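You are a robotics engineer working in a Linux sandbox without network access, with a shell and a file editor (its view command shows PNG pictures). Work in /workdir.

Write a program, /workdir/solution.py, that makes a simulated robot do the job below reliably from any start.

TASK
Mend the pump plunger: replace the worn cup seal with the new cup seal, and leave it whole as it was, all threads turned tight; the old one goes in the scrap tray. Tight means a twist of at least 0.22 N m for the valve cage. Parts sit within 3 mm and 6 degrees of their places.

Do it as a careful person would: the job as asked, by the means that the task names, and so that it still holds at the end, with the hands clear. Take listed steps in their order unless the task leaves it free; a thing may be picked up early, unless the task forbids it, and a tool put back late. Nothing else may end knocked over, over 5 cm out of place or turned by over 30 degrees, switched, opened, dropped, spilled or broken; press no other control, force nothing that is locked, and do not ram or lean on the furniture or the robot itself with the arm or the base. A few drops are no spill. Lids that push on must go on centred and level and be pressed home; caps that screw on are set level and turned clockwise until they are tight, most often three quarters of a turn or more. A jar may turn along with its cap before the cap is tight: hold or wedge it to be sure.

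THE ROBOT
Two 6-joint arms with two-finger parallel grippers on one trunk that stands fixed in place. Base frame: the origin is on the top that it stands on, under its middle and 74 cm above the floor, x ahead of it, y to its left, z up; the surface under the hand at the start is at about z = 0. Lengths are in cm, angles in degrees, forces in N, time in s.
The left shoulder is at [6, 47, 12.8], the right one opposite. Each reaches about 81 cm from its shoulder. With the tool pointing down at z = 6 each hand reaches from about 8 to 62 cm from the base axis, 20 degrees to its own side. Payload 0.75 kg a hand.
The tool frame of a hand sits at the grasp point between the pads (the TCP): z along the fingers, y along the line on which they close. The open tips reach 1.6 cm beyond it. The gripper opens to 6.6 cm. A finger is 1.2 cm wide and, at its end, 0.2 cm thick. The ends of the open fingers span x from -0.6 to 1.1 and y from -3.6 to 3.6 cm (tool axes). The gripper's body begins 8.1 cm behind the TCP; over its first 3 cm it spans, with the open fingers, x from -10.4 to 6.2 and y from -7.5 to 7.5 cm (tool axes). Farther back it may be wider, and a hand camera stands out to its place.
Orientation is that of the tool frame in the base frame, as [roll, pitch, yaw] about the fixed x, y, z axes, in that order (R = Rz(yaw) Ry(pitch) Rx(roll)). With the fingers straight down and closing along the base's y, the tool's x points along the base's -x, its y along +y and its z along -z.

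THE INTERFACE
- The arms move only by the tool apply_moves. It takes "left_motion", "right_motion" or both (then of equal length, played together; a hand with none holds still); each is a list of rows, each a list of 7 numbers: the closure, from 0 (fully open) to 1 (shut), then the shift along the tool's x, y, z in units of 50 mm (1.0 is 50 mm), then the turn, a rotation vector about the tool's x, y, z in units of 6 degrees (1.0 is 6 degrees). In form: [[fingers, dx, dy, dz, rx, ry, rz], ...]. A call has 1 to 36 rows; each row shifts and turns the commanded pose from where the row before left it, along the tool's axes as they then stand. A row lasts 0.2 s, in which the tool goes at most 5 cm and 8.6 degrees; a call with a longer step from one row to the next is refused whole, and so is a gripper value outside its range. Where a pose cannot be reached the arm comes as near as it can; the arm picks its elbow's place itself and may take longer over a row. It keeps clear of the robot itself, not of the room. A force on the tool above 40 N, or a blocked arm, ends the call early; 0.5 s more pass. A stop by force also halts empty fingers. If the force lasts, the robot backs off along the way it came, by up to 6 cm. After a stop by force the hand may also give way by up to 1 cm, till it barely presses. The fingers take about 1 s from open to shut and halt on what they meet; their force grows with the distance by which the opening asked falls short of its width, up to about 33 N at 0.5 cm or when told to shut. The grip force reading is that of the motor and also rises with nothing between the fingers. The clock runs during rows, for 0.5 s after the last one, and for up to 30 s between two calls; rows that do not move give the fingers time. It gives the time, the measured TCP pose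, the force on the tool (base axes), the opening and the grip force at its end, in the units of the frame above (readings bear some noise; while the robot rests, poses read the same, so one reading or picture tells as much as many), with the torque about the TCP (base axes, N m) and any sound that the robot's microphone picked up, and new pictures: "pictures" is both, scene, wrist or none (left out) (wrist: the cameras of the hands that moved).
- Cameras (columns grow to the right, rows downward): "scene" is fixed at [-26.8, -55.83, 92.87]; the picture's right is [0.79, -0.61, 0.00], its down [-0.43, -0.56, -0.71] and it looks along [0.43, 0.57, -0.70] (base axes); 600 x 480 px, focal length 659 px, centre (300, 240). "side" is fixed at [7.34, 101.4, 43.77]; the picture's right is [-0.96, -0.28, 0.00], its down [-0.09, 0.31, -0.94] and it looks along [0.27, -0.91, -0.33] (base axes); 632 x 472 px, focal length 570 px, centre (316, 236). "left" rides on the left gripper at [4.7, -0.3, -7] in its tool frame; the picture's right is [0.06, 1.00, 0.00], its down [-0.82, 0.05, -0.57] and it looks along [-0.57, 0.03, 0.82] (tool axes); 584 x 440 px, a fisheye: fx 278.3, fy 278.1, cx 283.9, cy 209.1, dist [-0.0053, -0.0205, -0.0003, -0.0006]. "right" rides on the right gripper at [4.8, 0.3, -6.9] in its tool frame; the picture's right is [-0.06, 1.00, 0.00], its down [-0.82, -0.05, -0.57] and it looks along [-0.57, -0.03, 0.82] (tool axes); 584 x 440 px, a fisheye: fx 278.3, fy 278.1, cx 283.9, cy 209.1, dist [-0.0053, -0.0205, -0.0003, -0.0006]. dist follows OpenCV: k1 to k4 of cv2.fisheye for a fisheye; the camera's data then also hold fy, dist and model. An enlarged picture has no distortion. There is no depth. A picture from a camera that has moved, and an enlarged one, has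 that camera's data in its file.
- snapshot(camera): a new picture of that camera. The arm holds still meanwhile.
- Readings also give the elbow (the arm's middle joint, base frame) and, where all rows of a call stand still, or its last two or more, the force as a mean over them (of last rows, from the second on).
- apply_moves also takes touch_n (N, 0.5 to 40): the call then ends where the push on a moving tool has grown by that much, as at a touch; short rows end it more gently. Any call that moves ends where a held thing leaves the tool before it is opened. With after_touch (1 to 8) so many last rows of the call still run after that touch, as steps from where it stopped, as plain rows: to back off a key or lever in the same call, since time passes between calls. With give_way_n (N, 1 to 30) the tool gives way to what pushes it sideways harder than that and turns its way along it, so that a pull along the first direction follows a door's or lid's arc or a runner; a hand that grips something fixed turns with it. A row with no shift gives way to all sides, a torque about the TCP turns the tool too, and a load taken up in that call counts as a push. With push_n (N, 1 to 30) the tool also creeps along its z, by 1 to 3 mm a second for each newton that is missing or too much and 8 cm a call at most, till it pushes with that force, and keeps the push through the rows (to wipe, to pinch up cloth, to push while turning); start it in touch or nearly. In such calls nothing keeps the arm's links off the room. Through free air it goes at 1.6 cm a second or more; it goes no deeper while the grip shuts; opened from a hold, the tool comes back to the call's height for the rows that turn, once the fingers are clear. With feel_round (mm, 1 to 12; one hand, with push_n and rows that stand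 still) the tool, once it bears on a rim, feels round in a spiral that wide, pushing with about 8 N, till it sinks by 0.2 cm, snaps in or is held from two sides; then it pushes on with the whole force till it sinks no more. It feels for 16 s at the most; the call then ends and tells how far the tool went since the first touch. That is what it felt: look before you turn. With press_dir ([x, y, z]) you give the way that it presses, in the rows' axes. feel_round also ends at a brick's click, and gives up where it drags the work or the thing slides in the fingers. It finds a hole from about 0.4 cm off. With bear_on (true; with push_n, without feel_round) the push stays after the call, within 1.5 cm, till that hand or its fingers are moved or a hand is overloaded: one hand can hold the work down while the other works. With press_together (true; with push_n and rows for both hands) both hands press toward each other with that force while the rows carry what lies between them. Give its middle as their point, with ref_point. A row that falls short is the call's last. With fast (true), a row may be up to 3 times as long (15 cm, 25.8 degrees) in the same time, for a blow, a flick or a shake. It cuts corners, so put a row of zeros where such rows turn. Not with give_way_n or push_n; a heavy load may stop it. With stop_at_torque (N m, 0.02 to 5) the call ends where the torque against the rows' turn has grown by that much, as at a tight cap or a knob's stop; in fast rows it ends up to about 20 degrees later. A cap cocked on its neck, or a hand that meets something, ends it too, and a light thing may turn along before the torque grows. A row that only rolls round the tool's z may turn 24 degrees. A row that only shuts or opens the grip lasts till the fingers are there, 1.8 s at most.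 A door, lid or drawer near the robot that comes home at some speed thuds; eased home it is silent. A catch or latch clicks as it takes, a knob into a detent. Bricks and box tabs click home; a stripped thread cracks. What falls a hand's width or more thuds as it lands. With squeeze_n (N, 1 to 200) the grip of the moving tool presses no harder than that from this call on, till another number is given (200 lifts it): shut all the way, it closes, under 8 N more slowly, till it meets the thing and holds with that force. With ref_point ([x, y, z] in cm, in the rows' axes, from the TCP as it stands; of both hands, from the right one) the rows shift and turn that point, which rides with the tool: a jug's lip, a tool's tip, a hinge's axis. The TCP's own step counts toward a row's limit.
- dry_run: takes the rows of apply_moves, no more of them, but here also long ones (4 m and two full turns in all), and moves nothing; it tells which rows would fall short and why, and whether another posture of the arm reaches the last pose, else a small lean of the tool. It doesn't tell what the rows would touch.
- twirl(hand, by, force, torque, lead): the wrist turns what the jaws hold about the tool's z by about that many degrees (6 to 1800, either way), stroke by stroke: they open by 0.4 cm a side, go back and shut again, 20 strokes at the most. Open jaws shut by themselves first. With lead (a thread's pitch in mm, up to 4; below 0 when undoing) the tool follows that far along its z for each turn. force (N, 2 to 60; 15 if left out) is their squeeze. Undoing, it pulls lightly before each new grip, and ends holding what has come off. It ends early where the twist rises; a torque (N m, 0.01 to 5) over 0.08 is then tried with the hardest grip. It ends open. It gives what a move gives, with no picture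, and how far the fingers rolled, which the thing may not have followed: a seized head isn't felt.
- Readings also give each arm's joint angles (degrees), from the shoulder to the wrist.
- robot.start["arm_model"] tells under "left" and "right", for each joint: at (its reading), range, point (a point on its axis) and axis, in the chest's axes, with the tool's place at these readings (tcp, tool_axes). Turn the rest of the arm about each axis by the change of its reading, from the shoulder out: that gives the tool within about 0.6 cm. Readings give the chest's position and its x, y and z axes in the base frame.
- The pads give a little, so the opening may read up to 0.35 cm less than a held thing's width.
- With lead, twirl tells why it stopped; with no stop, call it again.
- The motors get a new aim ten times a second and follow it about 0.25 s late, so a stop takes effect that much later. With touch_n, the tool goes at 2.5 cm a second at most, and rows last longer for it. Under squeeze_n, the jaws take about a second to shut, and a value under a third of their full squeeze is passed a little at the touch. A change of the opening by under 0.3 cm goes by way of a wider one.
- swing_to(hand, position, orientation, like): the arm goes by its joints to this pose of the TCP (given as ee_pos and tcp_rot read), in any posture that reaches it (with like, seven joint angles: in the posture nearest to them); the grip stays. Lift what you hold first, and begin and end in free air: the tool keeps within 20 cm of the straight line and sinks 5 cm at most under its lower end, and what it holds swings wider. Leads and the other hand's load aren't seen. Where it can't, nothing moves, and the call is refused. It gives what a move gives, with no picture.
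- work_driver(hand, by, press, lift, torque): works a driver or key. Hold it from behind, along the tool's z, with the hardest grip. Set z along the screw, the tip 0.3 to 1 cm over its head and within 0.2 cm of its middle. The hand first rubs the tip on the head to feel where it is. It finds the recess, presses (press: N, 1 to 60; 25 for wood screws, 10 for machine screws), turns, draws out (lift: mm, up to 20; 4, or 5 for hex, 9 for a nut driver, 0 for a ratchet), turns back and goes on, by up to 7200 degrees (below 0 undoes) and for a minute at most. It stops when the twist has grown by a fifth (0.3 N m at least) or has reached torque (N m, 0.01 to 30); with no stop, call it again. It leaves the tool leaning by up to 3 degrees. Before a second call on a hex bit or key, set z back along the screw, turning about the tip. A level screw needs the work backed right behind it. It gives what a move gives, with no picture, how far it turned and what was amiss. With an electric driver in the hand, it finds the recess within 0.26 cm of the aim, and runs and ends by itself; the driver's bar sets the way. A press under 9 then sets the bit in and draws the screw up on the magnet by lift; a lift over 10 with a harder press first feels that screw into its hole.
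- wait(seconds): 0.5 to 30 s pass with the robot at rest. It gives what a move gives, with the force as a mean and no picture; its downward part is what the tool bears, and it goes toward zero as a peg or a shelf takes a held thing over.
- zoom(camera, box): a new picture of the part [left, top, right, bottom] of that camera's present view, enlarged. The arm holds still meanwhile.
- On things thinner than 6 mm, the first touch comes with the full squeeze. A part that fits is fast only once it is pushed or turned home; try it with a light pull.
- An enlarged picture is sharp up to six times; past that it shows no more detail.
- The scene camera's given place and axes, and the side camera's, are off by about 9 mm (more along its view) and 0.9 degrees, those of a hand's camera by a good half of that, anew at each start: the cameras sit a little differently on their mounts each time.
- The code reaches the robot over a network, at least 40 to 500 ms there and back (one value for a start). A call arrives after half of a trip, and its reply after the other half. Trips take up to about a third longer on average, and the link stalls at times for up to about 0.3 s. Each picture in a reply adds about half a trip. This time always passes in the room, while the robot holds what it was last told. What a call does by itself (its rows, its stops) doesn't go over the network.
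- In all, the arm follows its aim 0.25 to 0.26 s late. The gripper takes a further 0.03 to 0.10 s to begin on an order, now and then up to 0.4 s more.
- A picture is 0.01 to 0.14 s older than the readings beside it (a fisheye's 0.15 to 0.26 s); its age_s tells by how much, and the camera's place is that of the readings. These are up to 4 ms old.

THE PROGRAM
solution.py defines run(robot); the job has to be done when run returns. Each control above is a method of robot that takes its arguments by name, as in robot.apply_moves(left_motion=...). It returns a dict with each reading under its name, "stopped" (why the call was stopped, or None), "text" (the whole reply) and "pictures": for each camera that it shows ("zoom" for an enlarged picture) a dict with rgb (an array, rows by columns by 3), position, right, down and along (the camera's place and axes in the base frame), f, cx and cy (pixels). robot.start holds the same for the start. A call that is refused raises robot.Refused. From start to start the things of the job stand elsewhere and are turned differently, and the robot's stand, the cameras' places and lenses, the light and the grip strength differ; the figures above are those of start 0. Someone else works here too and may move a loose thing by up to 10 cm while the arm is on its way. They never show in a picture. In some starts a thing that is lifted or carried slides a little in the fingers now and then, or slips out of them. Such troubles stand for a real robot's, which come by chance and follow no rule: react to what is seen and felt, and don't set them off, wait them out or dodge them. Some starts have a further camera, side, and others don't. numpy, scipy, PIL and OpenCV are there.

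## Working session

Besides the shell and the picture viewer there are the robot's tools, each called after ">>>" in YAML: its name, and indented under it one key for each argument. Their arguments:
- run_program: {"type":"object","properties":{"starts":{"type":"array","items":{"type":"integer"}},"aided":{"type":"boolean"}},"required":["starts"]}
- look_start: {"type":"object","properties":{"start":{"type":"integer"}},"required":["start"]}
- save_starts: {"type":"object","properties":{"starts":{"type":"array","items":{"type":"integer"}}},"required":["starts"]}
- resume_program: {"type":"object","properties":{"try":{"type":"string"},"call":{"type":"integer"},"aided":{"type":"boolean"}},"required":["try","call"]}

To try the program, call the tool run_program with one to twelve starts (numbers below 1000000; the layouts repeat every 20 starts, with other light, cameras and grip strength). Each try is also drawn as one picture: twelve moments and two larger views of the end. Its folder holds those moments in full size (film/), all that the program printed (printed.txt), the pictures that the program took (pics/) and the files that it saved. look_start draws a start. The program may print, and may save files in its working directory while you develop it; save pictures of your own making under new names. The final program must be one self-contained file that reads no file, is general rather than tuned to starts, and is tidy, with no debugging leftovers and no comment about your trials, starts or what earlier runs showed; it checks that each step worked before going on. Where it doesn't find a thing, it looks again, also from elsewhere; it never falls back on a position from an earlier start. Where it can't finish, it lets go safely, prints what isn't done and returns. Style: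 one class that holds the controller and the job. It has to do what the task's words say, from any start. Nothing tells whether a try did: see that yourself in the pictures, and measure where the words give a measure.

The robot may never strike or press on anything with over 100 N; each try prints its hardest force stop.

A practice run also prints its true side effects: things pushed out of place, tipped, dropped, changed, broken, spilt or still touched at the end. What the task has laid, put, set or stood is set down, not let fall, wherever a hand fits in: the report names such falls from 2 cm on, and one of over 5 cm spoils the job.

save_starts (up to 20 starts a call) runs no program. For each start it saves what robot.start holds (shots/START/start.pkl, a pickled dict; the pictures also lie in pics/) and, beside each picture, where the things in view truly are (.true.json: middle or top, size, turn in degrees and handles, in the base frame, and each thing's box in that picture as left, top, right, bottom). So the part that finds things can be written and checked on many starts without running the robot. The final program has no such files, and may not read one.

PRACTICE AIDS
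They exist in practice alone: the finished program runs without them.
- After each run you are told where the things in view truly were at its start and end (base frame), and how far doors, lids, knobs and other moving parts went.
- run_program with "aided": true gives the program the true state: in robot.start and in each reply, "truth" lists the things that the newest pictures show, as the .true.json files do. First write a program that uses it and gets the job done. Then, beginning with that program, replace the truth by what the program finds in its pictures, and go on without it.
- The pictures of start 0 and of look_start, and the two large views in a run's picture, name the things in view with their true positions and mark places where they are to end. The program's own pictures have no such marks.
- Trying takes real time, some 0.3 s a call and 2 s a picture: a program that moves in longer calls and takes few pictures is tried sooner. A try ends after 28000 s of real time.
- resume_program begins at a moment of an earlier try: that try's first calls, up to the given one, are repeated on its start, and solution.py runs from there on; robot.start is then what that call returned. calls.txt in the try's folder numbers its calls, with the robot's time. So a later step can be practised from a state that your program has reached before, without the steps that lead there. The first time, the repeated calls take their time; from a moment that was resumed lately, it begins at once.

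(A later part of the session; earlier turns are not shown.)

```bash
cd /workdir; for d in runs/005*; do grep -E "SIGHT|SETTLE" $d/log.txt; done;  tail -32 runs/005_start0/log.txt | grep -v SIGHT | cut -c1-480
```

```text
#3 SIGHT fingers left innov [-0.28  0.27  0.12] [ 0.24 -0.02 -0.08] share 0.63 | q [0. 0. 0. 0. 0. 0.] cam [ 0.28 -0.26 -0.12] [-0.11  0.01  0.14] sh [0. 0. 0.] plate [31.5  4.   0. ]
#4 SIGHT plate left innov [-3.04  1.77 -0.11] [ 0.13  4.44 -0.72] share 1.00 | q [ 0.    0.28  0.05 -3.79 -2.52  0.08] cam [ 0.29 -0.27 -0.12] [-0.13 -0.03  0.13] sh [-0.   -0.   -0.01] plate [32.46  5.66  0.01]
#6 SIGHT plate left innov [ 0.12  0.02 -0.07] [0.06 0.04 0.04] share 1.00 | q [ 0.   -0.    0.38 -3.81 -2.51  1.17] cam [ 0.29 -0.27 -0.12] [-0.13 -0.03  0.12] sh [-0.   -0.   -0.01] plate [32.54  5.89  0.01]
#8 SIGHT plate left innov [-0.   -0.01 -0.01] [-0.36 -0.44  0.03] share 1.00 | q [-0.    0.12  0.19 -3.68 -2.14  1.41] cam [ 0.3  -0.27 -0.11] [-0.14 -0.07  0.12] sh [0.   0.   0.01] plate [32.38  5.99 -0.01]
#10 SIGHT fingers left innov [0.01 0.   0.  ] [ 0.11 -0.15  0.18] share 0.00 | q [ 0.    0.13  0.19 -3.68 -2.15  1.38] cam [ 0.29 -0.28 -0.12] [-0.14 -0.06  0.08] sh [0.   0.   0.01] plate [32.38  5.99 -0.01]
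#12 SIGHT plate left innov [-0.04 -0.   -0.06] [0.46 0.36 0.02] share 1.00 | q [-0.01 -0.    0.41 -3.69 -2.42  1.19] cam [ 0.28 -0.29 -0.12] [-0.17 -0.01  0.06] sh [-0.   -0.    0.02] plate [32.43  5.92 -0.02]
#21 SETTLE -1.6 -1.0  2.6 |  0.8 -0.5 -1.0 |  0.7  0.2 -0.9 |  2.0  0.3 -2.7 |  0.8  0.3 -4.3 | -1.6  0.3 -3.0 |  0.4  0.3 -2.4 |  0.2 -0.1 -2.0
#29 SETTLE  3.1  0.4  0.6 | -0.7  0.1  0.6 | -0.8  0.1  0.5 | -0.9 -1.2  0.5 | -0.9 -0.0  0.5 | -0.0 -0.3  2.4 | -0.4 -0.2  3.1 | -0.9  0.5  4.6
#37 SETTLE -1.3 -0.3  1.8 | -0.4  0.5 -0.1 |  0.1  0.5 -0.1 |  1.1 -1.0  0.0 |  1.1 -0.1  0.2 |  0.8  0.0 -0.7 |  0.9  0.0 -0.7 |  0.4  0.2 -1.4
#45 SETTLE -2.0 -1.7  5.1 | -0.8  0.7  3.4 | -0.5  1.0 -0.3 | -0.6  1.2 -1.7 | -0.4  1.2 -3.2 |  1.0  0.2 -2.5 |  1.6 -0.9 -2.7 |  1.5 -1.0 -3.1
#53 SETTLE -3.7  1.0  6.7 |  1.3  0.7 -0.5 |  1.8  0.4 -0.5 |  0.8 -0.7 -3.2 |  0.8 -1.2 -6.8 | -0.4 -1.3 -6.3 | -1.4 -0.1 -1.0 |  0.4 -0.2  3.4
#61 SETTLE  1.3  2.9  1.5 |  0.6  0.1  1.2 | -0.2 -1.2  0.9 | -1.3 -1.2  1.0 | -1.4 -1.1  1.2 | -1.5 -0.2  1.3 | -0.5  0.2  1.6 | -0.1  0.3  1.7
#71 SIGHT plate left innov [ 0.   -0.03  0.01] [-0.05  0.24 -0.04] share 1.00 | q [-0.01  0.08  0.38 -3.78 -2.51  1.  ] cam [ 0.28 -0.29 -0.12] [-0.17 -0.01  0.06] sh [-0.   -0.    0.04] plate [32.51  5.88 -0.04]
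#81 SIGHT plate left innov [-0.03  0.08 -0.  ] [0.04 0.07 0.02] share 1.00 | q [-0.02  0.49 -0.53 -3.74 -1.92  1.22] cam [ 0.28 -0.29 -0.12] [-0.16 -0.01  0.06] sh [ 0.    0.   -0.03] plate [32.55  5.82  0.03]
#83 SIGHT plate left innov [-0.01  0.03  0.01] [ 0.03  0.13 -0.  ] share 1.00 | q [-0.03  0.58 -0.75 -3.75 -1.79  1.26] cam [ 0.28 -0.29 -0.12] [-0.16 -0.01  0.06] sh [ 0.    0.   -0.04] plate [32.56  5.81  0.04]
#3 SIGHT fingers right innov [0.04 0.13 0.34] [ 0.23 -0.04 -0.29] share 1.00 | q [0. 0. 0. 0. 0. 0.] cam [-0.04 -0.13 -0.34] [-0.16  0.    0.3 ] sh [0. 0. 0.] plate [31.5 -6.   0. ]
#4 SIGHT plate right innov [-2.03  1.64  0.25] [ 1.38  1.77 -0.73] share 1.00 | q [-0.    0.16  0.12 -2.26  0.06  0.04] cam [-0.04 -0.13 -0.34] [-0.15  0.01  0.3 ] sh [ 0. -0. -0.] plate [31.09 -5.5   0.  ]
#6 SIGHT plate right innov [-0.1   0.07 -0.13] [ 0.11 -0.12 -0.05] share 1.00 | q [-0.01 -0.14  0.61 -2.29 -0.13 -0.75] cam [-0.04 -0.13 -0.35] [-0.18  0.01  0.29] sh [-0.    0.    0.05] plate [30.91 -5.55 -0.05]
#8 SIGHT plate right innov [-0.06  0.25 -0.01] [ 0.52  0.55 -0.04] share 1.00 | q [-0.   -0.28  0.84 -2.8  -0.31 -0.74] cam [-0.03 -0.2  -0.34] [-0.58 -0.06  0.11] sh [-0.    0.    0.05] plate [31.12 -5.61 -0.05]
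#10 SIGHT fingers right innov [-0.05 -0.    0.11] [-0.21 -0.22 -0.21] share 1.00 | q [-0.   -0.28  0.9  -2.82 -0.34 -0.77] cam [-0.01 -0.2  -0.39] [-0.58 -0.11  0.14] sh [-0.    0.    0.04] plate [31.12 -5.63 -0.04]
#12 SIGHT plate right innov [-0.02 -0.03 -0.  ] [ 0.03 -0.37 -0.03] share 1.00 | q [-0.   -0.24  0.8  -2.73 -0.18 -0.61] cam [-0.01 -0.2  -0.39] [-0.6  -0.09  0.13] sh [-0.    0.    0.04] plate [31.04 -5.67 -0.04]
#21 SETTLE  1.6  0.2  2.2 |  0.4  0.0 -1.3 |  0.3  0.2 -2.0 |  0.7 -0.6 -2.5 |  0.6 -0.6 -2.6 | -1.1 -0.5 -2.5 | -0.3  0.3 -2.3 | -0.3  0.5 -1.9
#29 SETTLE -0.8 -1.1  8.0 | -0.7  0.6  5.6 |  0.6  0.5  4.1 |  0.4  0.2  1.0 | -0.0  0.5 -2.1 | -0.0  0.3 -2.4 | -1.9 -0.5 -2.4 | -0.8 -0.6  0.2
#37 SETTLE -0.9  0.2  3.2 |  1.6 -0.1 -0.9 |  1.0  0.4 -0.9 |  0.9  0.1 -0.8 |  1.0 -0.7 -2.5 |  0.7 -0.8 -3.3 | -0.0  0.3 -4.7 | -0.4  0.3 -0.7
#45 SETTLE -2.4  1.5  7.3 | -0.3  0.3  5.2 |  0.3 -0.3  0.7 |  0.2 -0.2  0.2 |  0.2 -0.3  0.0 |  0.2 -0.3 -0.1 |  0.3 -0.4 -0.2 |  0.7 -0.5 -0.6
#53 SETTLE  2.8  2.2 -13.8 | -0.4 -0.6 -2.0 | -1.7 -0.7 -0.8 | -0.6 -0.4  1.5 |  0.1 -0.6  2.1 |  0.4 -0.5  2.5 |  0.4  0.0  2.6 | -0.8  0.5  2.5
#61 SETTLE -3.0 -1.4  6.5 |  0.0  0.9 -0.1 |  0.7  1.4 -0.6 |  2.3  0.7 -2.4 |  1.8 -0.5 -3.3 | -0.7 -0.4 -5.4 | -0.9 -0.5 -5.5 | -0.6 -0.4 -1.1
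#64 SIGHT plate right innov [ 0.01 -0.02  0.  ] [ 0.15 -0.13  0.02] share 1.00 | q [-0.01 -0.26  0.79 -2.74 -0.1  -0.55] cam [-0.01 -0.21 -0.39] [-0.6  -0.09  0.13] sh [ 0.   -0.    0.03] plate [31.02 -5.72 -0.03]
#74 SIGHT plate right innov [-0.02 -0.01  0.04] [ 0.18 -0.14  0.01] share 1.00 | q [-0.   -0.03  0.37 -2.73  0.13 -0.56] cam [-0.01 -0.21 -0.39] [-0.6  -0.09  0.13] sh [-0.    0.    0.01] plate [31.04 -5.66 -0.01]
#76 SIGHT plate right innov [ 0. -0.  0.] [ 0.12 -0.06  0.03] share 1.00 | q [-0.01 -0.04  0.41 -2.73  0.12 -0.55] cam [-0.01 -0.2  -0.39] [-0.6  -0.09  0.13] sh [-0.    0.    0.02] plate [31.03 -5.68 -0.02]
#58    . apply l n1 t 71.6 p [30.47  8.33 20.66] tilt [-0.15  0.1 ] lag [0.1  0.12 0.8 ] [-1.1 -0.5  0.3] F [2.4, -3.8, -0.4] M [-0.16, -0.07, -0.01] op 6.61 0.0 j6 -1.1  
#59    . apply l n1 t 72.7 p [30.54  8.39 20.67] tilt [-0.01  0.07] lag [0.2  0.01 0.66] [-1.2 -0.6  0.2] F [0.5, -2.5, -0.2] M [0.23, 0.22, 0.0] op 6.61 0.0 j6 -1.1  
#60    . apply l n1 t 73.7 p [30.63  8.33 20.69] tilt [ 0.09 -0.1 ] lag [ 0.21 -0.05  0.5 ] [-1.1 -0.5  0.1] F [-0.9, 0.3, -0.7] M [0.25, 0.23, 0.02] op 6.61 0.1 j6 -1.2  
#61    . apply l n1 t 74.8 p [30.66  8.3  20.71] tilt [ 0.14 -0.18] lag [ 0.19 -0.08  0.34] [-0.9 -0.3 -0. ] F [-1.9, 2.0, -1.1] M [0.26, 0.26, -0.01] op 6.61 0.3 j6 -1.2  
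#61 SETTLE  1.3  2.9  1.5 |  0.6  0.1  1.2 | -0.2 -1.2  0.9 | -1.3 -1.2  1.0 | -1.4 -1.1  1.2 | -1.5 -0.2  1.3 | -0.5  0.2  1.6 | -0.1  0.3  1.7
#62    . apply l n2 t 76.1 p [32.21  6.1  18.91] tilt [0.18 0.03] lag [ 0.21 -0.18  0.07] [-0.   0.2  0.1] F [-11.9, 17.2, -7.7] M [-0.2, -0.03, 0.03] op 6.61 0.0 j6 -2.4  
#63    . apply l n1 t 77.2 p [32.49  5.89 18.96] tilt [-0.02  0.16] lag [ 0.15 -0.15  0.09] [-0.2  0.2  0.1] F [-11.7, 17.6, -8.4] M [-0.19, -0.21, 0.04] op 6.61 0.1 j6 -2.5  
#64    . apply l n1 t 78.2 p [32.5   5.88 18.97] tilt [-0.07  0.24] lag [ 0.07 -0.11  0.09] [-0.4  0.1  0.2] F [-6.4, 7.9, -3.7] M [-0.12, -0.14, 0.03] op 6.61 0.2 j6 -2.5  
#65    . apply l n1 t 79.3 p [32.51  5.87 18.96] tilt [-0.1   0.11] lag [-0.02 -0.07  0.1 ] [-0.5  0.   0.2] F [4.4, -7.4, 6.1] M [0.33, 0.08, 0.02] op 6.61 0.0 j6 -2.6  
#66    . apply l n1 t 80.3 p [32.55  5.86 18.59] tilt [-0.1   0.11] lag [-0.14  0.    0.48] [-0.6 -0.1  0.2] F [7.4, -12.1, 6.6] M [0.24, 0.22, -0.05] op 6.61 0.0 j6 -2.6  
#67    . apply l n1 t 81.4 p [32.45  5.83 18.58] tilt [-0.15  0.2 ] lag [-0.17  0.09  0.88] [-0.8 -0.2  0.4] F [6.2, -9.1, 2.3] M [-0.31, -0.18, -0.02] op 6.61 0.1 j6 -2.5  
#68    . apply l n1 t 82.6 p [32.38  5.89 18.59] tilt [-0.16  0.38] lag [-0.13  0.12  1.26] [-1.2 -0.4  0. ] F [9.2, -12.8, 3.1] M [-0.09, -0.03, -0.02] op 6.61 0.1 j6 -2.0  
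#69    . apply l n1 t 83.8 p [32.32  5.93 18.62] tilt [-0.35  0.53] lag [-0.02  0.11  1.61] [-1.7 -0.8  0.1] F [2.4, -5.3, -3.7] M [-0.2, -0.16, 0.06] op 6.61 0.0 j6 -2.4  
#70    . apply l n1 t 84.8 p [32.28  5.95 18.88] tilt [-0.35  0.53] lag [0.12 0.08 1.71] [-2.3 -1.1  0.1] F [-1.0, 2.4, -8.0] M [-0.36, -0.09, 0.01] op 6.61 0.0 j6 -2.4  
#72    . apply l n2 t 87.2 p [32.37  5.86 19.11] tilt [-0.13 -0.07] lag [0.08 0.14 1.45] [-1.7 -1.   0.2] F [6.1, -10.0, 0.1] M [0.05, -0.06, 0.05] op 4.58 0.1 j6 -2.4  
#73    . apply l n5 t 89.2 p [32.58  5.96 16.57] tilt [ 0.16 -0.14] lag [0.01 0.06 1.23] [-1.5 -0.8  0.3] F [12.2, -20.0, 3.9] M [0.29, 0.14, -0.05] op 4.58 0.1 j6 -2.5  
#74    . apply l n1 t 90.3 p [32.62  5.93 16.45] tilt [ 0.35 -0.27] lag [-0.1   0.    1.15] [-1.2 -0.5  0.4] F [11.2, -18.4, 4.6] M [0.32, 0.1, -0.07] op 4.58 0.0 j6 -2.4  
#75    . apply l n1 t 91.4 p [32.41  6.03 16.47] tilt [-0.16 -0.02] lag [ 0.   -0.15  1.03] [-1.2 -0.7  0.1] F [-4.8, 7.1, -8.5] M [-0.22, -0.25, -0.01] op 4.58 0.0 j6 -2.1  
#76    . apply l n1 t 92.6 p [32.55  5.93 16.88] tilt [ 0.21 -0.26] lag [-0.03 -0.2   0.52] [-0.9 -0.4 -0.1] F [-1.8, 4.1, -1.6] M [0.13, 0.18, -0.04] op 4.58 0.0 j6 -2.1  
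#77    . apply l n1 t 93.7 p [32.59  5.8  16.88] tilt [ 0.42 -0.6 ] lag [-0.11 -0.12  0.01] [-0.3 -0.  -0.2] F [4.1, -4.9, 4.2] M [0.27, 0.2, 0.01] op 4.58 0.1 j6 -2.2  
#78    . apply l n1 t 94.7 p [32.54  5.81 16.71] tilt [ 0.27 -0.53] lag [-0.14 -0.05 -0.34] [0.2 0.3 0.1] F [4.6, -5.7, 5.9] M [0.22, 0.18, -0.04] op 4.58 0.1 j6 -2.6  
#79    . apply l n1 t 95.8 p [32.51  5.84 16.63] tilt [ 0.35 -0.3 ] lag [-0.14 -0.01 -0.6 ] [ 0.5  0.6 -0.1] F [0.7, -1.6, 5.4] M [-0.12, -0.05, -0.01] op 4.58 0.1 j6 -2.0  
#80    . apply l n1 t 97.1 p [32.49  5.83 16.19] tilt [-0.04  0.18] lag [-0.12  0.04 -0.43] [ 0.3  0.6 -0.1] F [-5.1, 8.1, -1.0] M [-0.26, -0.12, 0.03] op 4.58 0.1 j6 -2.2  
#82    . apply l n2 t 99.3 p [32.58  5.76 16.11] tilt [-0.26  0.49] lag [-0.14 -0.01 -0.29] [ 0.1  0.4 -0.1] F [-7.0, 9.6, 0.2] M [-0.25, -0.45, 0.01] op 2.9 33.4 j6 -2.2  
#83 TRUTH valve cage [30.5, 5.0, 12.7] yaw -90.0 tilt 0 [9.2, 16.3]
#86    . twirl l n0 t 160.7 p [32.55  6.01 20.96] tilt [-0.52  0.48] lag [-0.11 -0.28 -5.13] [ -14.8    0.5 -176.4] F [-9.4, 13.5, -9.6] M [-0.21, -0.25, 0.03] op 6.58 0.0 j6 175.1 the force on the tool changed by as much as was asked; the commanded pose is now the measured one ['stopped: the force on the tool changed by as much as was asked; the commanded pose is now the measured one', 'fingers rolled: -173.0', 'strokes: 4']
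#87 TRUTH valve cage [30.5, 5.0, 12.8] yaw 85.0 tilt 0 [9.3, 16.4]
#88    . twirl l n0 t 164.2 p [32.59  6.   21.07] tilt [-0.48  0.39] lag [-0.04  0.01 -0.11] [ 0.1  0.  -0. ] F [-1.3, 1.6, -2.2] M [-0.06, 0.01, 0.01] op 0.02 25.6 j6 175.1 the jaws are shut, and hold nothing ['fingers rolled: 0.0', 'strokes: 0', 'stopped: the jaws are shut, and hold nothing']
#89 TRUTH valve cage [30.5, 5.0, 12.8] yaw 85.0 tilt 0 [9.3, 16.4]
```

```bash
cd /workdir; ls; ls src tools runs; cat src/a_head.py src/b_move.py
```

```text
__pycache__
pics
runs
shots
solution.py
src
start0
tools
runs:
002_start0
003_start0
004_start14
004_start15
004_start7
004_start9
005_start0
005_start13

src:
a_head.py
b_move.py
c_see.py
dev.py
exp1.py

tools:
base0.py
build.sh
kin.py
mont.py
trk0.py
"""Replaces the worn cup seal of the pump plunger."""
import cv2
import numpy as np
from scipy.ndimage import gaussian_filter1d
from scipy.spatial.transform import Rotation


class PlungerRepair:
    HANDS = ("left", "right")
    JOINTS = [0, 1, 3, 4, 5, 6]
    TIP = 1.6
    PAD = 0.3
    SPAN = 6.6
    HEX = 1.7
    CAGE_TOP = 16.3
    ARM_SPREAD = np.r_[np.radians([2, 1.5, 1.5, 4, 3, 3, .015, .015]), [.8] * 3, np.radians([.4] * 3), [.15] * 3]
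    PLATE_SPREAD = np.array([5, 5, .15, .3])

    def __init__(self, robot):
        self.robot = robot
        self.state = robot.start
        self.arms = {h: self.build_arm(h) for h in self.HANDS}
        self.aim = {h: self.read(h) for h in self.HANDS}
        self.grip = {h: 0.0 for h in self.HANDS}
        self.error = {h: np.zeros(17) for h in self.HANDS}
        self.mount = {h: np.linalg.inv(self.read(h)) @ self.camera_pose(robot.start["pictures"][h]) for h in self.HANDS}
        self.sightings = []
        self.plate = None

    # ---- geometry ----

    @staticmethod
    def turn(vector):
        return cv2.Rodrigues(np.asarray(vector, float))[0]

    @staticmethod
    def turn_vector(matrix):
        return Rotation.from_matrix(matrix).as_rotvec()

    @staticmethod
    def pose(position=(0, 0, 0), axes=np.eye(3)):
        pose = np.eye(4)
        pose[:3, :3], pose[:3, 3] = axes, position
        return pose

    @staticmethod
    def carry(pose, points):
        return np.asarray(points) @ pose[:3, :3].T + pose[:3, 3]

    def nudged(self, pose, shift=(0, 0, 0), turn=(0, 0, 0)):
        """The pose shifted, and turned about its own origin, in base axes."""
        return self.pose(pose[:3, 3] + shift, self.turn(turn) @ pose[:3, :3])

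    def gap(self, goal, pose):
        """The shift and turn, in base axes, that take pose to goal."""
        return np.r_[goal[:3, 3] - pose[:3, 3], self.turn_vector(goal[:3, :3] @ pose[:3, :3].T)]

    # ---- arm model ----

    def build_arm(self, hand):
        model = self.robot.start["arm_model"][hand]
        chest = self.pose(self.robot.start["chest position"], np.transpose(self.robot.start["chest axes"]))
        axes = np.array(model["axis"])[self.JOINTS] @ chest[:3, :3].T
        tool = Rotation.from_matrix(np.transpose(model["tool_axes"])).as_matrix()
        return {"at": np.radians(model["at"])[self.JOINTS],
                "range": np.radians(model["range"])[self.JOINTS],
                "points": self.carry(chest, np.array(model["point"])[self.JOINTS]),
                "axes": axes / np.linalg.norm(axes, axis=1)[:, None],
                "tool": chest @ self.pose(model["tcp"], tool)}

    def forward(self, hand, angles):
        """The tool's pose at these joint angles, and its Jacobian."""
        arm, chain, axes, points = self.arms[hand], np.eye(4), [], []
        for axis, point, angle in zip(arm["axes"], arm["points"], angles - arm["at"]):
            axes.append(chain[:3, :3] @ axis)
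            points.append(self.carry(chain, point))
            turn = self.turn(axis * angle)
            chain = chain @ self.pose(point - turn @ point, turn)
        tool = chain @ arm["tool"]
        return tool, np.vstack([np.cross(axes, tool[:3, 3] - points).T, np.transpose(axes)])

    def inverse(self, hand, pose):
        """The joint angles, elbow up, that bring the tool to or near this pose."""
        angles = self.arms[hand]["at"].copy()
        weight = np.repeat([1, 20], 3)
        for _ in range(40):
            tool, jacobian = self.forward(hand, angles)
            jacobian = jacobian * weight[:, None]
            miss = self.gap(pose, tool) * weight
            if np.abs(miss).max() < 1e-3:
                break
            if abs(miss[3:] @ tool[:3, 2]) > 10:
                angles[5] += miss[3:] @ jacobian[3:, 5] / 400
                continue
            step = np.linalg.solve(jacobian.T @ jacobian + .05 * np.eye(6), jacobian.T @ miss)
            angles += step * min(1, .4 / np.abs(step).max())
            angles[2] = max(angles[2], np.radians(13))
        angles[5] = (angles[5] + np.pi) % (2 * np.pi) - np.pi
        return angles

    def joint_errors(self, hand, angles):
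        """How the offsets and the sag under the arm's weight show in each joint (6 x 8)."""
        levers = self.forward(hand, angles)[1][2]
        sag = np.zeros((6, 2))
        sag[1, 0], sag[2, 1] = levers[1] + 45, levers[2] + 29
        return np.hstack([np.eye(6), sag])

    def read(self, hand):
        axes = Rotation.from_euler("xyz", self.state[hand + "_tcp_rot"], degrees=True).as_matrix()
        return self.pose(self.state[hand + "_ee_pos"], axes)

    def corrected(self, hand, pose, sign=1):
        """The true pose for a read one, or with sign -1 the read pose for a true one."""
        angles = self.inverse(hand, pose)
        offset = self.joint_errors(hand, angles) @ self.error[hand][:8]
        change = self.forward(hand, angles + sign * offset)[0] @ np.linalg.inv(self.forward(hand, angles)[0])
        return self.nudged(change @ pose, sign * self.error[hand][14:])

    def tool(self, hand):
        return self.corrected(hand, self.read(hand))

    def true_mount(self, hand):
        return self.nudged(self.mount[hand], self.error[hand][8:11], self.error[hand][11:14])

    def shoulder(self, hand):
        return self.arms[hand]["points"][1]

    def outward(self, hand, position):
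        """The level direction from the shoulder to a position."""
        way = np.r_[np.asarray(position)[:2] - self.shoulder(hand)[:2], 0]
        return way / np.linalg.norm(way)

    def downward(self, hand, position, twist=0.0):
        """The tool pointing down, its camera toward the shoulder, then turned anticlockwise by twist degrees."""
        x = self.turn([0, 0, np.radians(twist)]) @ -self.outward(hand, position)
        return self.pose(position, np.column_stack([x, np.cross([0, 0, -1], x), [0, 0, -1]]))

    def calibrate(self):
        """Fits both arms' errors and the base plate's pose to all sightings of the plate and the fingertips."""
        spread = np.r_[self.ARM_SPREAD, self.ARM_SPREAD, self.PLATE_SPREAD]
        for _ in range(4):
            values = np.r_[self.error["left"], self.error["right"], 0, 0, self.plate[2, 3], 0]
            normal, slope = np.diag(spread ** -2.0), values / spread ** 2
            for hand, angles, seen, weight in self.sightings:
                mount, error = self.true_mount(hand), self.error[hand]
                rows = np.zeros((6, len(spread)))
                own = rows[:, 17 * self.HANDS.index(hand):][:, :17]
                tool = expected = np.eye(4)
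                if angles is not None:
                    errors = self.joint_errors(hand, angles)
                    tool, jacobian = self.forward(hand, angles + errors @ error[:8])
                    expected = self.nudged(self.plate, -error[14:])
                found = tool @ mount @ seen
                if angles is not None:
                    jacobian[:3] += np.cross(jacobian[3:].T, found[:3, 3] - tool[:3, 3]).T
                    own[:, :8], own[:3, 14:] = jacobian @ errors, np.eye(3)
                    rows[[0, 1, 2, 5], [34, 35, 36, 37]] = -1
                own[:3, 8:11] = own[3:, 11:14] = tool[:3, :3]
                own[:3, 11:14] = np.cross(tool[:3, :3].T, found[:3, 3] - (tool @ mount)[:3, 3]).T
                miss = self.gap(found, expected)
                trust = weight / (1 + miss @ weight @ miss / 400) ** .5
                normal += rows.T @ trust @ rows
                slope += rows.T @ trust @ miss
            step = -np.linalg.solve(normal, slope)
            self.error = {"left": self.error["left"] + step[:17], "right": self.error["right"] + step[17:34]}
            self.plate = self.nudged(self.plate, step[34:37], [0, 0, step[37]])
            if np.abs(step / spread).max() < .02:
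                break

    # ---- motion ----

    def row(self, hand, aim):
        """The row that takes the commanded pose to aim."""
        step = np.linalg.inv(self.aim[hand]) @ aim
        self.aim[hand] = aim
        return [float(v) for v in (self.grip[hand], *step[:3, 3] / 5, *np.degrees(self.turn_vector(step[:3, :3])) / 6)]

    def send(self, hand, aims, **options):
        """Plays commanded poses, one a row; False if the robot stopped early."""
        for first in range(0, len(aims), 36):
            rows = [self.row(hand, aim) for aim in aims[first:first + 36]]
            self.state = self.robot.apply_moves(**{hand + "_motion": rows}, **options)
            if self.state["stopped"]:
                self.aim[hand] = self.read(hand)
                return False
        return True

    def line(self, hand, start, end, pace):
        """Commanded poses on a straight line, pace cm a row, the wrist turning within its range."""
        first, last = self.inverse(hand, start), self.inverse(hand, end)
        def axes(part):
            return self.forward(hand, first + (last - first) * part)[0][:3, :3]
        swing = sum(np.linalg.norm(self.turn_vector(axes(k / 4).T @ axes((k + 1) / 4))) for k in range(4))
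        count = int(max(np.linalg.norm(end[:3, 3] - start[:3, 3]) / pace, np.degrees(swing) / 8)) + 1
        rest = np.array([self.turn_vector(start[:3, :3] @ axes(0).T), self.turn_vector(end[:3, :3] @ axes(1).T)])
        return [self.pose(start[:3, 3] * (1 - part) + end[:3, 3] * part, self.turn([1 - part, part] @ rest) @ axes(part))
                for part in np.arange(1, count + 1) / count]

    def go(self, hand, *goals, pace=3.0):
        """Moves through true poses, to within a centimetre or so."""
        aims = [self.aim[hand]]
        for goal in goals:
            aims += self.line(hand, aims[-1], self.corrected(hand, goal, -1), pace)
        return self.send(hand, aims[1:])

    def step(self, hand, goal, pace=.6, gain=1.0, **options):
        """Moves the commanded pose by what the tool lacks to a true pose nearby."""
        lack = self.gap(self.corrected(hand, goal, -1), self.read(hand)) * gain
        end = self.nudged(self.aim[hand], lack[:3], lack[3:])
        return self.send(hand, self.line(hand, self.aim[hand], end, pace), **options)

    def settle(self, hand, goal, across=.07, along=.12, tries=8):
        """Works the tool through the joints' friction to a true pose."""
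        for _ in range(tries):
            lack = self.gap(goal, self.tool(hand))
            if np.hypot(*lack[:2]) < across and abs(lack[2]) < along and np.degrees(np.linalg.norm(lack[3:])) < .8:
                return True
            self.step(hand, goal)
        return False

    def roll(self, hand, degrees, rise=0.0, pace=23.0, **options):
        """Turns the tool about its own axis, anticlockwise as seen from behind it."""
        count = int(abs(degrees) / pace) + 1
        start = self.aim[hand]
        return self.send(hand, [start @ self.pose([0, 0, -rise * part], self.turn([0, 0, -np.radians(degrees) * part]))
                                for part in np.arange(1, count + 1) / count], **options)

    def set_fingers(self, hand, opening, **options):
        self.grip[hand] = float(np.clip(1 - opening / self.SPAN, 0, 1))
        return self.send(hand, [self.aim[hand]] * 2, **options)
```

```bash
cd /workdir; cat src/c_see.py; cat src/dev.py src/exp1.py tools/build.sh
```

```text
    # ---- cameras ----

    def camera_pose(self, picture):
        axes = np.column_stack([picture["right"], picture["down"], picture["along"]])
        return self.pose(picture["position"], Rotation.from_matrix(axes).as_matrix())

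    def view(self, camera, picture):
        """A picture with the true pose of its camera."""
        view = dict(picture, pose=self.camera_pose(picture), image=picture["rgb"].astype(np.float32))
        if camera in self.HANDS:
            view["read"] = view["pose"] @ np.linalg.inv(self.mount[camera])
            view["tool"] = self.corrected(camera, view["read"])
            view["pose"] = view["tool"] @ self.true_mount(camera)
            view["opening"] = self.state[camera + "_opening"]
        return view

    def look(self, camera):
        return self.view(camera, self.robot.snapshot(camera=camera)["pictures"][camera])

    def look_at(self, hand, points, margin=12):
        """An enlarged picture of these points from a hand's camera."""
        lens = dict(self.robot.start["pictures"][hand], pose=self.tool(hand) @ self.true_mount(hand))
        pixels, size = self.project(lens, np.asarray(points)), np.array(lens["rgb"].shape[1::-1])
        low = np.clip(pixels.min(0) - margin, 0, size - 60)
        high = np.clip(pixels.max(0) + margin, low + 60, size)
        return self.view(hand, self.robot.zoom(camera=hand, box=[int(v) for v in (*low, *high)])["pictures"]["zoom"])

    @staticmethod
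    def project(view, points):
        local = (points - view["pose"][:3, 3]) @ view["pose"][:3, :3]
        if view.get("model") == "fisheye":
            radius = np.hypot(local[..., 0], local[..., 1]) + 1e-9
            angle = np.minimum(np.arctan2(radius, local[..., 2]), 1.4)
            scale = angle * np.polyval([*view["dist"][::-1], 1], angle ** 2) / radius
        else:
            scale = 1 / np.maximum(local[..., 2], 1e-3)
        return local[..., :2] * scale[..., None] * [view["f"], view.get("fy", view["f"])] + [view["cx"] - .5, view["cy"] - .5]

    @staticmethod
    def sample(image, pixels):
        pixels = np.clip(pixels, -9, 9999).astype(np.float32)
        return cv2.remap(image, pixels[..., 0], pixels[..., 1], cv2.INTER_LINEAR, borderMode=cv2.BORDER_REPLICATE)

    @staticmethod
    def framed(view, pixels, margin=3):
        return ((pixels > margin) & (pixels < np.array(view["rgb"].shape[1::-1]) - 1 - margin)).all(-1)

    @staticmethod
    def coloured(image, colour):
        red, green, blue = np.moveaxis(image.astype(np.float32), -1, 0)
        total = red + green + blue + 20
        if colour == "green":
            return np.minimum(green - red, green - .95 * blue) > .035 * total
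        if colour == "blue":
            return np.minimum(blue - 1.5 * red, blue - green) > .06 * total
        return (red - 1.9 * green > .02 * total) & (blue > .6 * green)

    # ---- outlines: rows of point, direction along the edge, and the colour that fades across it ----

    @staticmethod
    def polygon(corners, count, colour=(0, 0, 0), closed=True):
        corners = np.asarray(corners, float)
        sides = (np.roll(corners, -1, 0) - corners)[:len(corners) - (not closed)]
        parts = np.arange(1, count + 1) / (count + 1)
        points = (corners[:len(sides), None] + sides[:, None] * parts[:, None]).reshape(-1, 3)
        return np.hstack([points, np.repeat(sides, count, 0), np.tile(colour, (len(points), 1))])

    @staticmethod
    def circle(radius, height, count):
        angles = np.arange(count) * 2 * np.pi / count
        return np.column_stack([radius * np.cos(angles), radius * np.sin(angles), np.full(count, height)])

    @staticmethod
    def hidden(points, eye, cylinders):
        """Which points lie behind upright cylinders (radius, foot, top) about the origin."""
        ray, result = eye - points, np.zeros(len(points), bool)
        nearest = -(points[:, :2] * ray[:, :2]).sum(1) / (ray[:, :2] ** 2).sum(1)
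        for radius, foot, top in cylinders:
            enter, leave = np.sort(np.clip((np.array([[foot], [top]]) - points[:, 2]) / (ray[:, 2] + 1e-9), 0, 1), 0)
            passing = points[:, :2] + np.clip(nearest, enter, leave)[:, None] * ray[:, :2]
            result |= (np.linalg.norm(passing, axis=1) < radius) & (leave > enter)
        return result

    def behind_fingers(self, view, points):
        """Which points the fingers hide from their own camera."""
        into_tool = np.linalg.inv(view["tool"])
        eye, points = self.carry(into_tool, view["pose"][:3, 3]), self.carry(into_tool, points)
        back = np.arange(-.1, 7, .1)
        part = (self.TIP - back - eye[2]) / np.maximum(points[:, 2:] - eye[2], .1)
        x, y = eye[0] + part * (points[:, :1] - eye[0]), eye[1] + part * (points[:, 1:2] - eye[1])
        depth = np.abs(y) - view["opening"] / 2
        return ((part < 1) & (depth > -.08) & (depth < .25 + .48 * back)
                & (x > -.25 - .33 * back) & (x < .98 + .2 * back)).any(1)

    def finger_outline(self, opening):
        edges = []
        for side in (1, -1):
            front, back = np.array([.86, opening / 2, self.TIP]), np.array([-.14, opening / 2, self.TIP])
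            outer = front + [0, .134, 0]
            for line in ((outer + [.25, .6, -1.3], outer), (front, back), (back, back + [-.52, .133, -1.6])):
                edges.append(self.polygon((np.array(line) * [1, side, 1])[::side], 10, (-1, 0, 0), closed=False))
        return np.vstack(edges)

    def plate_outline(self):
        edges = [self.polygon(np.array([[1, 1, 1], [-1, 1, 1], [-1, -1, 1], [1, -1, 1]]) * [4.484, 6.488, .66], 30, (-.92, 1, 0))]
        for x in (-3, 3):
            for y in (-5, 5):
                edges.append(self.polygon(self.circle(.707, 1.31, 6) + [x, y, 0], 2, (1, 0, 0)))
        return np.vstack(edges)

    def edge_normals(self, view, pose, edges):
        pixels = self.project(view, self.carry(pose, edges[:, :3]))
        along = self.project(view, self.carry(pose, edges[:, :3] + 1e-3 * edges[:, 3:6])) - pixels
        return pixels, along[:, ::-1] * [-1, 1] / (np.linalg.norm(along, axis=1)[:, None] + 1e-12)

    def find_edges(self, image, pixels, normals, colours, reach):
        """For each pixel the offset along its normal to the best edge within reach, and that edge's strength."""
        offsets = np.arange(-reach - 3, reach + 3.1, .5)
        profile = self.sample(image, pixels[:, None] + normals[:, None] * offsets[:, None])
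        fading = -2 * gaussian_filter1d(profile, 1.8, axis=1, order=1)
        strength = np.where(colours.any(1)[:, None], (fading * colours[:, None]).sum(2), np.linalg.norm(fading, axis=2))
        before, middle, after = strength[:, 5:-7], strength[:, 6:-6], strength[:, 7:-5]
        peaks = np.where((middle >= before) & (middle >= after), middle, 0)
        best = np.arange(len(pixels)), (peaks / (1 + (offsets[6:-6] / reach) ** 2)).argmax(1)
        fine = (before[best] - after[best]) / (4 * (before[best] - 2 * middle[best] + after[best]) - 1e-9)
        return offsets[6:-6][best[1]] + np.clip(fine, -.5, .5), peaks[best]

    def fit(self, view, outline, pose, stiffness, reaches):
        """Fits a thing's pose so that its outline (a function of the pose) lies on the picture's edges.

        Gives the pose, its information matrix and the share of the outline that was found."""
        guess, information, share = pose, np.zeros((6, 6)), 0.0
        for reach in reaches:
            edges = outline(pose)
            edges = edges[self.framed(view, self.project(view, self.carry(pose, edges[:, :3])))]
            if len(edges) < 12:
                return pose, information, 0.0
            pixels, normals = self.edge_normals(view, pose, edges)
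            offsets, strength = self.find_edges(view["image"], pixels, normals, edges[:, 6:], reach)
            found = strength > 2
            if found.sum() < 12:
                return pose, information, 0.0
            edges, normals = edges[found], normals[found]
            targets = (pixels[found] * normals).sum(1) + offsets[found]
            for floor in (reach / 2, reach / 4, .5, .5):
                points = self.carry(pose, edges[:, :3])
                across = (self.project(view, points + np.eye(4, 3)[:, None] * 1e-3) * normals).sum(2)
                miss, slope = across[3] - targets, (across[:3] - across[3]).T * 1e3
                rows = np.hstack([slope, np.cross(points - pose[:3, 3], slope)])
                weight = 1 / (max(floor, 1.5 * np.median(np.abs(miss))) ** 2 + miss ** 2)
                information = rows.T @ (rows * weight[:, None])
                step = np.linalg.solve(information + stiffness, stiffness @ self.gap(guess, pose) - rows.T @ (weight * miss))
                pose = self.nudged(pose, step[:3], step[3:])
            share = (np.abs(miss) < 1.3).sum() / len(found)
        return pose, information, share

    @staticmethod
    def stiffness(cm, degrees):
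        return np.diag(np.r_[np.broadcast_to(cm, 3), np.radians(np.broadcast_to(degrees, 3))] ** -2.0)

    def record(self, hand, view, angles, pose, information):
        spread = 4 * np.linalg.inv(information + self.stiffness(10, 30)) + np.linalg.inv(self.stiffness(.025, .06))
        self.sightings.append((hand, angles, np.linalg.inv(view["pose"]) @ pose, np.linalg.inv(spread)))
        self.calibrate()

    def sight_fingers(self, hand):
        """Finds the fingertips in their own camera, which tells where that camera sits."""
        edges = self.finger_outline(self.state[hand + "_opening"])
        view = dict(self.look_at(hand, self.carry(self.tool(hand), edges[:, :3]), 45), pose=self.true_mount(hand))
        fits = [self.fit(view, lambda _: edges, self.pose([x, y, 0]), self.stiffness(1, .4), (50, 25, 12, 6, 3))
                for x in (-.8, 0, .8) for y in (-.8, 0, .8)]
        pose, information, share = max(fits, key=lambda fit: fit[2])
        if share > .6:
            self.record(hand, view, None, pose, information)
        return share > .6

    def sight_plate(self, hand, view=None, rough=False):
        """Finds the base plate in a hand's camera and refines the calibration by it."""
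        edges = self.plate_outline()
        stack = [(2.7, 3.2, 8.3), (2.0, 8.3, 16.3)]
        if view is None:
            view = self.look_at(hand, self.carry(self.plate, np.vstack([edges[:, :3], self.circle(2, self.CAGE_TOP, 8)])), 35 if rough else 12)

        def outline(pose):
            eye = self.carry(np.linalg.inv(pose), view["pose"][:3, 3])
            return edges[~self.hidden(edges[:, :3], eye, stack) & ~self.behind_fingers(view, self.carry(pose, edges[:, :3]))]

        pose = self.plate
        if rough:
            green = cv2.morphologyEx(self.coloured(view["rgb"], "green").astype(np.uint8), cv2.MORPH_OPEN, np.ones((3, 3)))
            count, labels, stats, middles = cv2.connectedComponentsWithStats(green)
            if count < 2:
                return False
            blob = 1 + stats[1:, cv2.CC_STAT_AREA].argmax()
            hull = cv2.convexHull(cv2.findNonZero((labels == blob).astype(np.uint8)))
            filled = cv2.fillConvexPoly(np.zeros_like(view["image"]), hull, (0, 50, 0))
            seen = np.argwhere(filled[..., 1]).mean(0)[::-1]
            shift = (seen - self.project(view, pose[:3, 3])) / view["f"] * ((pose - view["pose"])[:3, 3] @ view["pose"][:3, 2])
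            pose = self.nudged(pose, view["pose"][:3, :2] @ shift)
            pose = self.fit(dict(view, image=filled), outline, pose, self.stiffness(2, 4), (40, 25, 12))[0]
        pose, information, share = self.fit(view, outline, pose, self.stiffness(1, 2), (12, 6, 3, 3))
        if share > .6:
            self.record(hand, view, self.inverse(hand, view["read"]), pose, information)
        return share > .6


import pickle, time, sys, traceback
np.set_printoptions(precision=2, suppress=True, linewidth=220)


class Spy:
    def __init__(s, robot, dev):
        s.r = robot; s.d = dev; s.start = robot.start; s.Refused = robot.Refused; s.n = 0; s.truth = robot.start.get('truth')
    def __getattr__(s, name):
        f = getattr(s.r, name)
        def call(**k):
            r = f(**k); s.n += 1
            if r.get('truth'): s.truth = r['truth']
            s.d.calls.append((s.n, name, k, {a: b for a, b in r.items() if a != 'pictures'}, dict(s.d.aim)))
            if name in ('apply_moves', 'twirl', 'swing_to'):
                h = k.get('hand') or ('left' if 'left_motion' in k else 'right')
                old = s.d.state; s.d.state = r; T = s.d.tool(h); e = s.d.gap(s.d.aim[h], s.d.read(h)); s.d.state = old
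                s.d.log('   .', name[:5], h[0], 'n%d' % len(k.get(h + '_motion', [])), 't', r['time'], 'p', T[:3, 3], 'tilt', np.degrees(T[:2, 2]), 'lag', e[:3], np.degrees(e[3:]).round(1), 'F', r[h + '_wrist_force'], 'M', r[h + '_moment'], 'op', r[h + '_opening'], r[h + '_grip_force'], 'j6', r[h + '_joint angles'][6], r['stopped'] or '',
                        [l for l in r['text'].split('\n') if not l.startswith(('left', 'right', 'time', 'chest'))] or '')
            return r
        return call


class Dev(PlungerRepair):
    def __init__(s, robot):
        s.out = open('log.txt', 'w'); s.calls = []; s.views = []; s.spy = Spy(robot, s); s.lastfit = None
        super().__init__(s.spy)
    def log(s, *a):
        print('#%d' % s.spy.n, *a, file=s.out, flush=True)
    def view(s, camera, picture):
        v = super().view(camera, picture); v['n'] = s.spy.n; v['camera'] = camera
        s.views.append(dict({k: x for k, x in v.items() if k != 'image'}, plate=s.plate, truth=s.spy.truth, by=[f.name for f in traceback.extract_stack()[-7:-1]]))
        return v
    def fit(s, view, outline, pose, *a, **k):
        r = super().fit(view, outline, pose, *a, **k); s.lastfit = (view, outline, pose, r); return r
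    def record(s, hand, view, angles, pose, information):
        g = s.gap(pose, s.plate if angles is not None else np.eye(4))
        super().record(hand, view, angles, pose, information)
        e = s.error[hand]
        s.log('SIGHT', 'plate' if angles is not None else 'fingers', hand, 'innov', g[:3], np.degrees(g[3:]), 'share %.2f' % s.lastfit[3][2], '| q', np.degrees(e[:6]), 'cam', e[8:11], np.degrees(e[11:14]), 'sh', e[14:], 'plate', s.plate[:3, 3])
    def thing(s, name):
        return [t for t in s.spy.truth if t['name'] == name]
    def tell(s, *names):
        for n in names:
            for t in s.thing(n): s.log('TRUTH', n, t.get('centre'), 'yaw', t['yaw'], 'tilt', t.get('tilt'), t.get('foot_top_z'))
    def watch(s, p, r=9, cams=('scene', 'side')):
        for c in cams:
            if c in s.spy.start['pictures']:
                v = PlungerRepair.view(s, c, s.spy.start['pictures'][c]); u = s.project(v, np.array(p, float)); k = r * v['f'] / np.linalg.norm(p - v['pose'][:3, 3])
                try: s.spy.zoom(camera=c, box=[int(max(0, x)) for x in (*(u - k), *(u + k))])
                except Exception as e: s.log(e)
    def save(s):
        pickle.dump(dict(calls=s.calls, views=s.views, start=s.spy.start, error=s.error, plate=s.plate, sightings=s.sightings), open('log.pkl', 'wb'))


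def run(robot):
    d = Dev(robot)
    try:
        experiment(d)
    except Exception:
        d.log(traceback.format_exc()); print(traceback.format_exc()[-500:])
    finally:
        d.save()

def setup(s):
    S = np.array(s.thing('valve cage')[0]['centre']); S[2] = 0
    s.plate = s.pose(S + [1, -1, 0])
    h = min(s.HANDS, key=lambda h: np.linalg.norm(S - s.shoulder(h)))
    for k in s.HANDS:
        if k != h: s.go(k, s.downward(k, [24, np.sign(s.shoulder(k)[1]) * 36, 33]))
    u = s.outward(h, S)
    s.go(h, s.downward(h, S - 10 * u + [0, 0, 30]))
    s.sight_fingers(h); s.sight_plate(h, rough=True)
    s.go(h, s.downward(h, S - 2 * u + [0, 0, 22])); s.sight_plate(h, rough=True)
    s.roll(h, 110); s.sight_plate(h, rough=True)
    s.set_fingers(h, 3.5); s.sight_fingers(h); s.grip[h] = 0
    s.roll(h, -220); s.sight_plate(h, rough=True)
    s.roll(h, 110)
    return h

def experiment(s):
    h = setup(s); S = s.plate[:3, 3]; rng = np.random.default_rng(0)
    u = s.outward(h, S); v = np.cross([0, 0, 1], u)
    for k in range(6):
        g = s.downward(h, S - 1.5 * u + [0, 0, 20.5] + rng.uniform(-1, 1, 3) * [1.5, 1.5, .7]); out = []
        for i in range(8):
            s.step(h, g); e = s.gap(s.tool(h), g); out.append('%4.1f %4.1f %4.1f' % (e[:3] @ u * 10, e[:3] @ v * 10, e[2] * 10))
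        s.log('SETTLE', ' | '.join(out))
    yaw = np.degrees(np.arctan2(s.plate[1, 0], s.plate[0, 0]) - np.arctan2(-u[1], -u[0]))
    tw = (yaw + 30) % 60 - 30
    g = s.downward(h, S + [0, 0, 19], tw); s.go(h, g); s.settle(h, g); s.sight_plate(h)
    S = s.plate[:3, 3]
    s.set_fingers(h, 4.6)
    s.settle(h, s.downward(h, S + [0, 0, 16.4], tw)); s.sight_plate(h)
    s.set_fingers(h, 0); s.sight_plate(h); s.tell('valve cage'); s.watch(S + [0, 0, 14])
    for i in range(8):
        s.state = s.robot.twirl(hand=h, by=-360, force=30, lead=-2); s.aim[h] = s.read(h)
        s.look_at(h, s.carry(s.plate, np.vstack([s.circle(3, 18, 8), s.circle(7, 0, 8)]))); s.tell('valve cage')
        if s.state[h + '_grip_force'] > 5: break
    s.watch(S + [0, 0, 14])
#!/bin/sh
cd /workdir; cat src/[a-h]_*.py src/dev.py "$@" > solution.py; python3 -m py_compile solution.py
```

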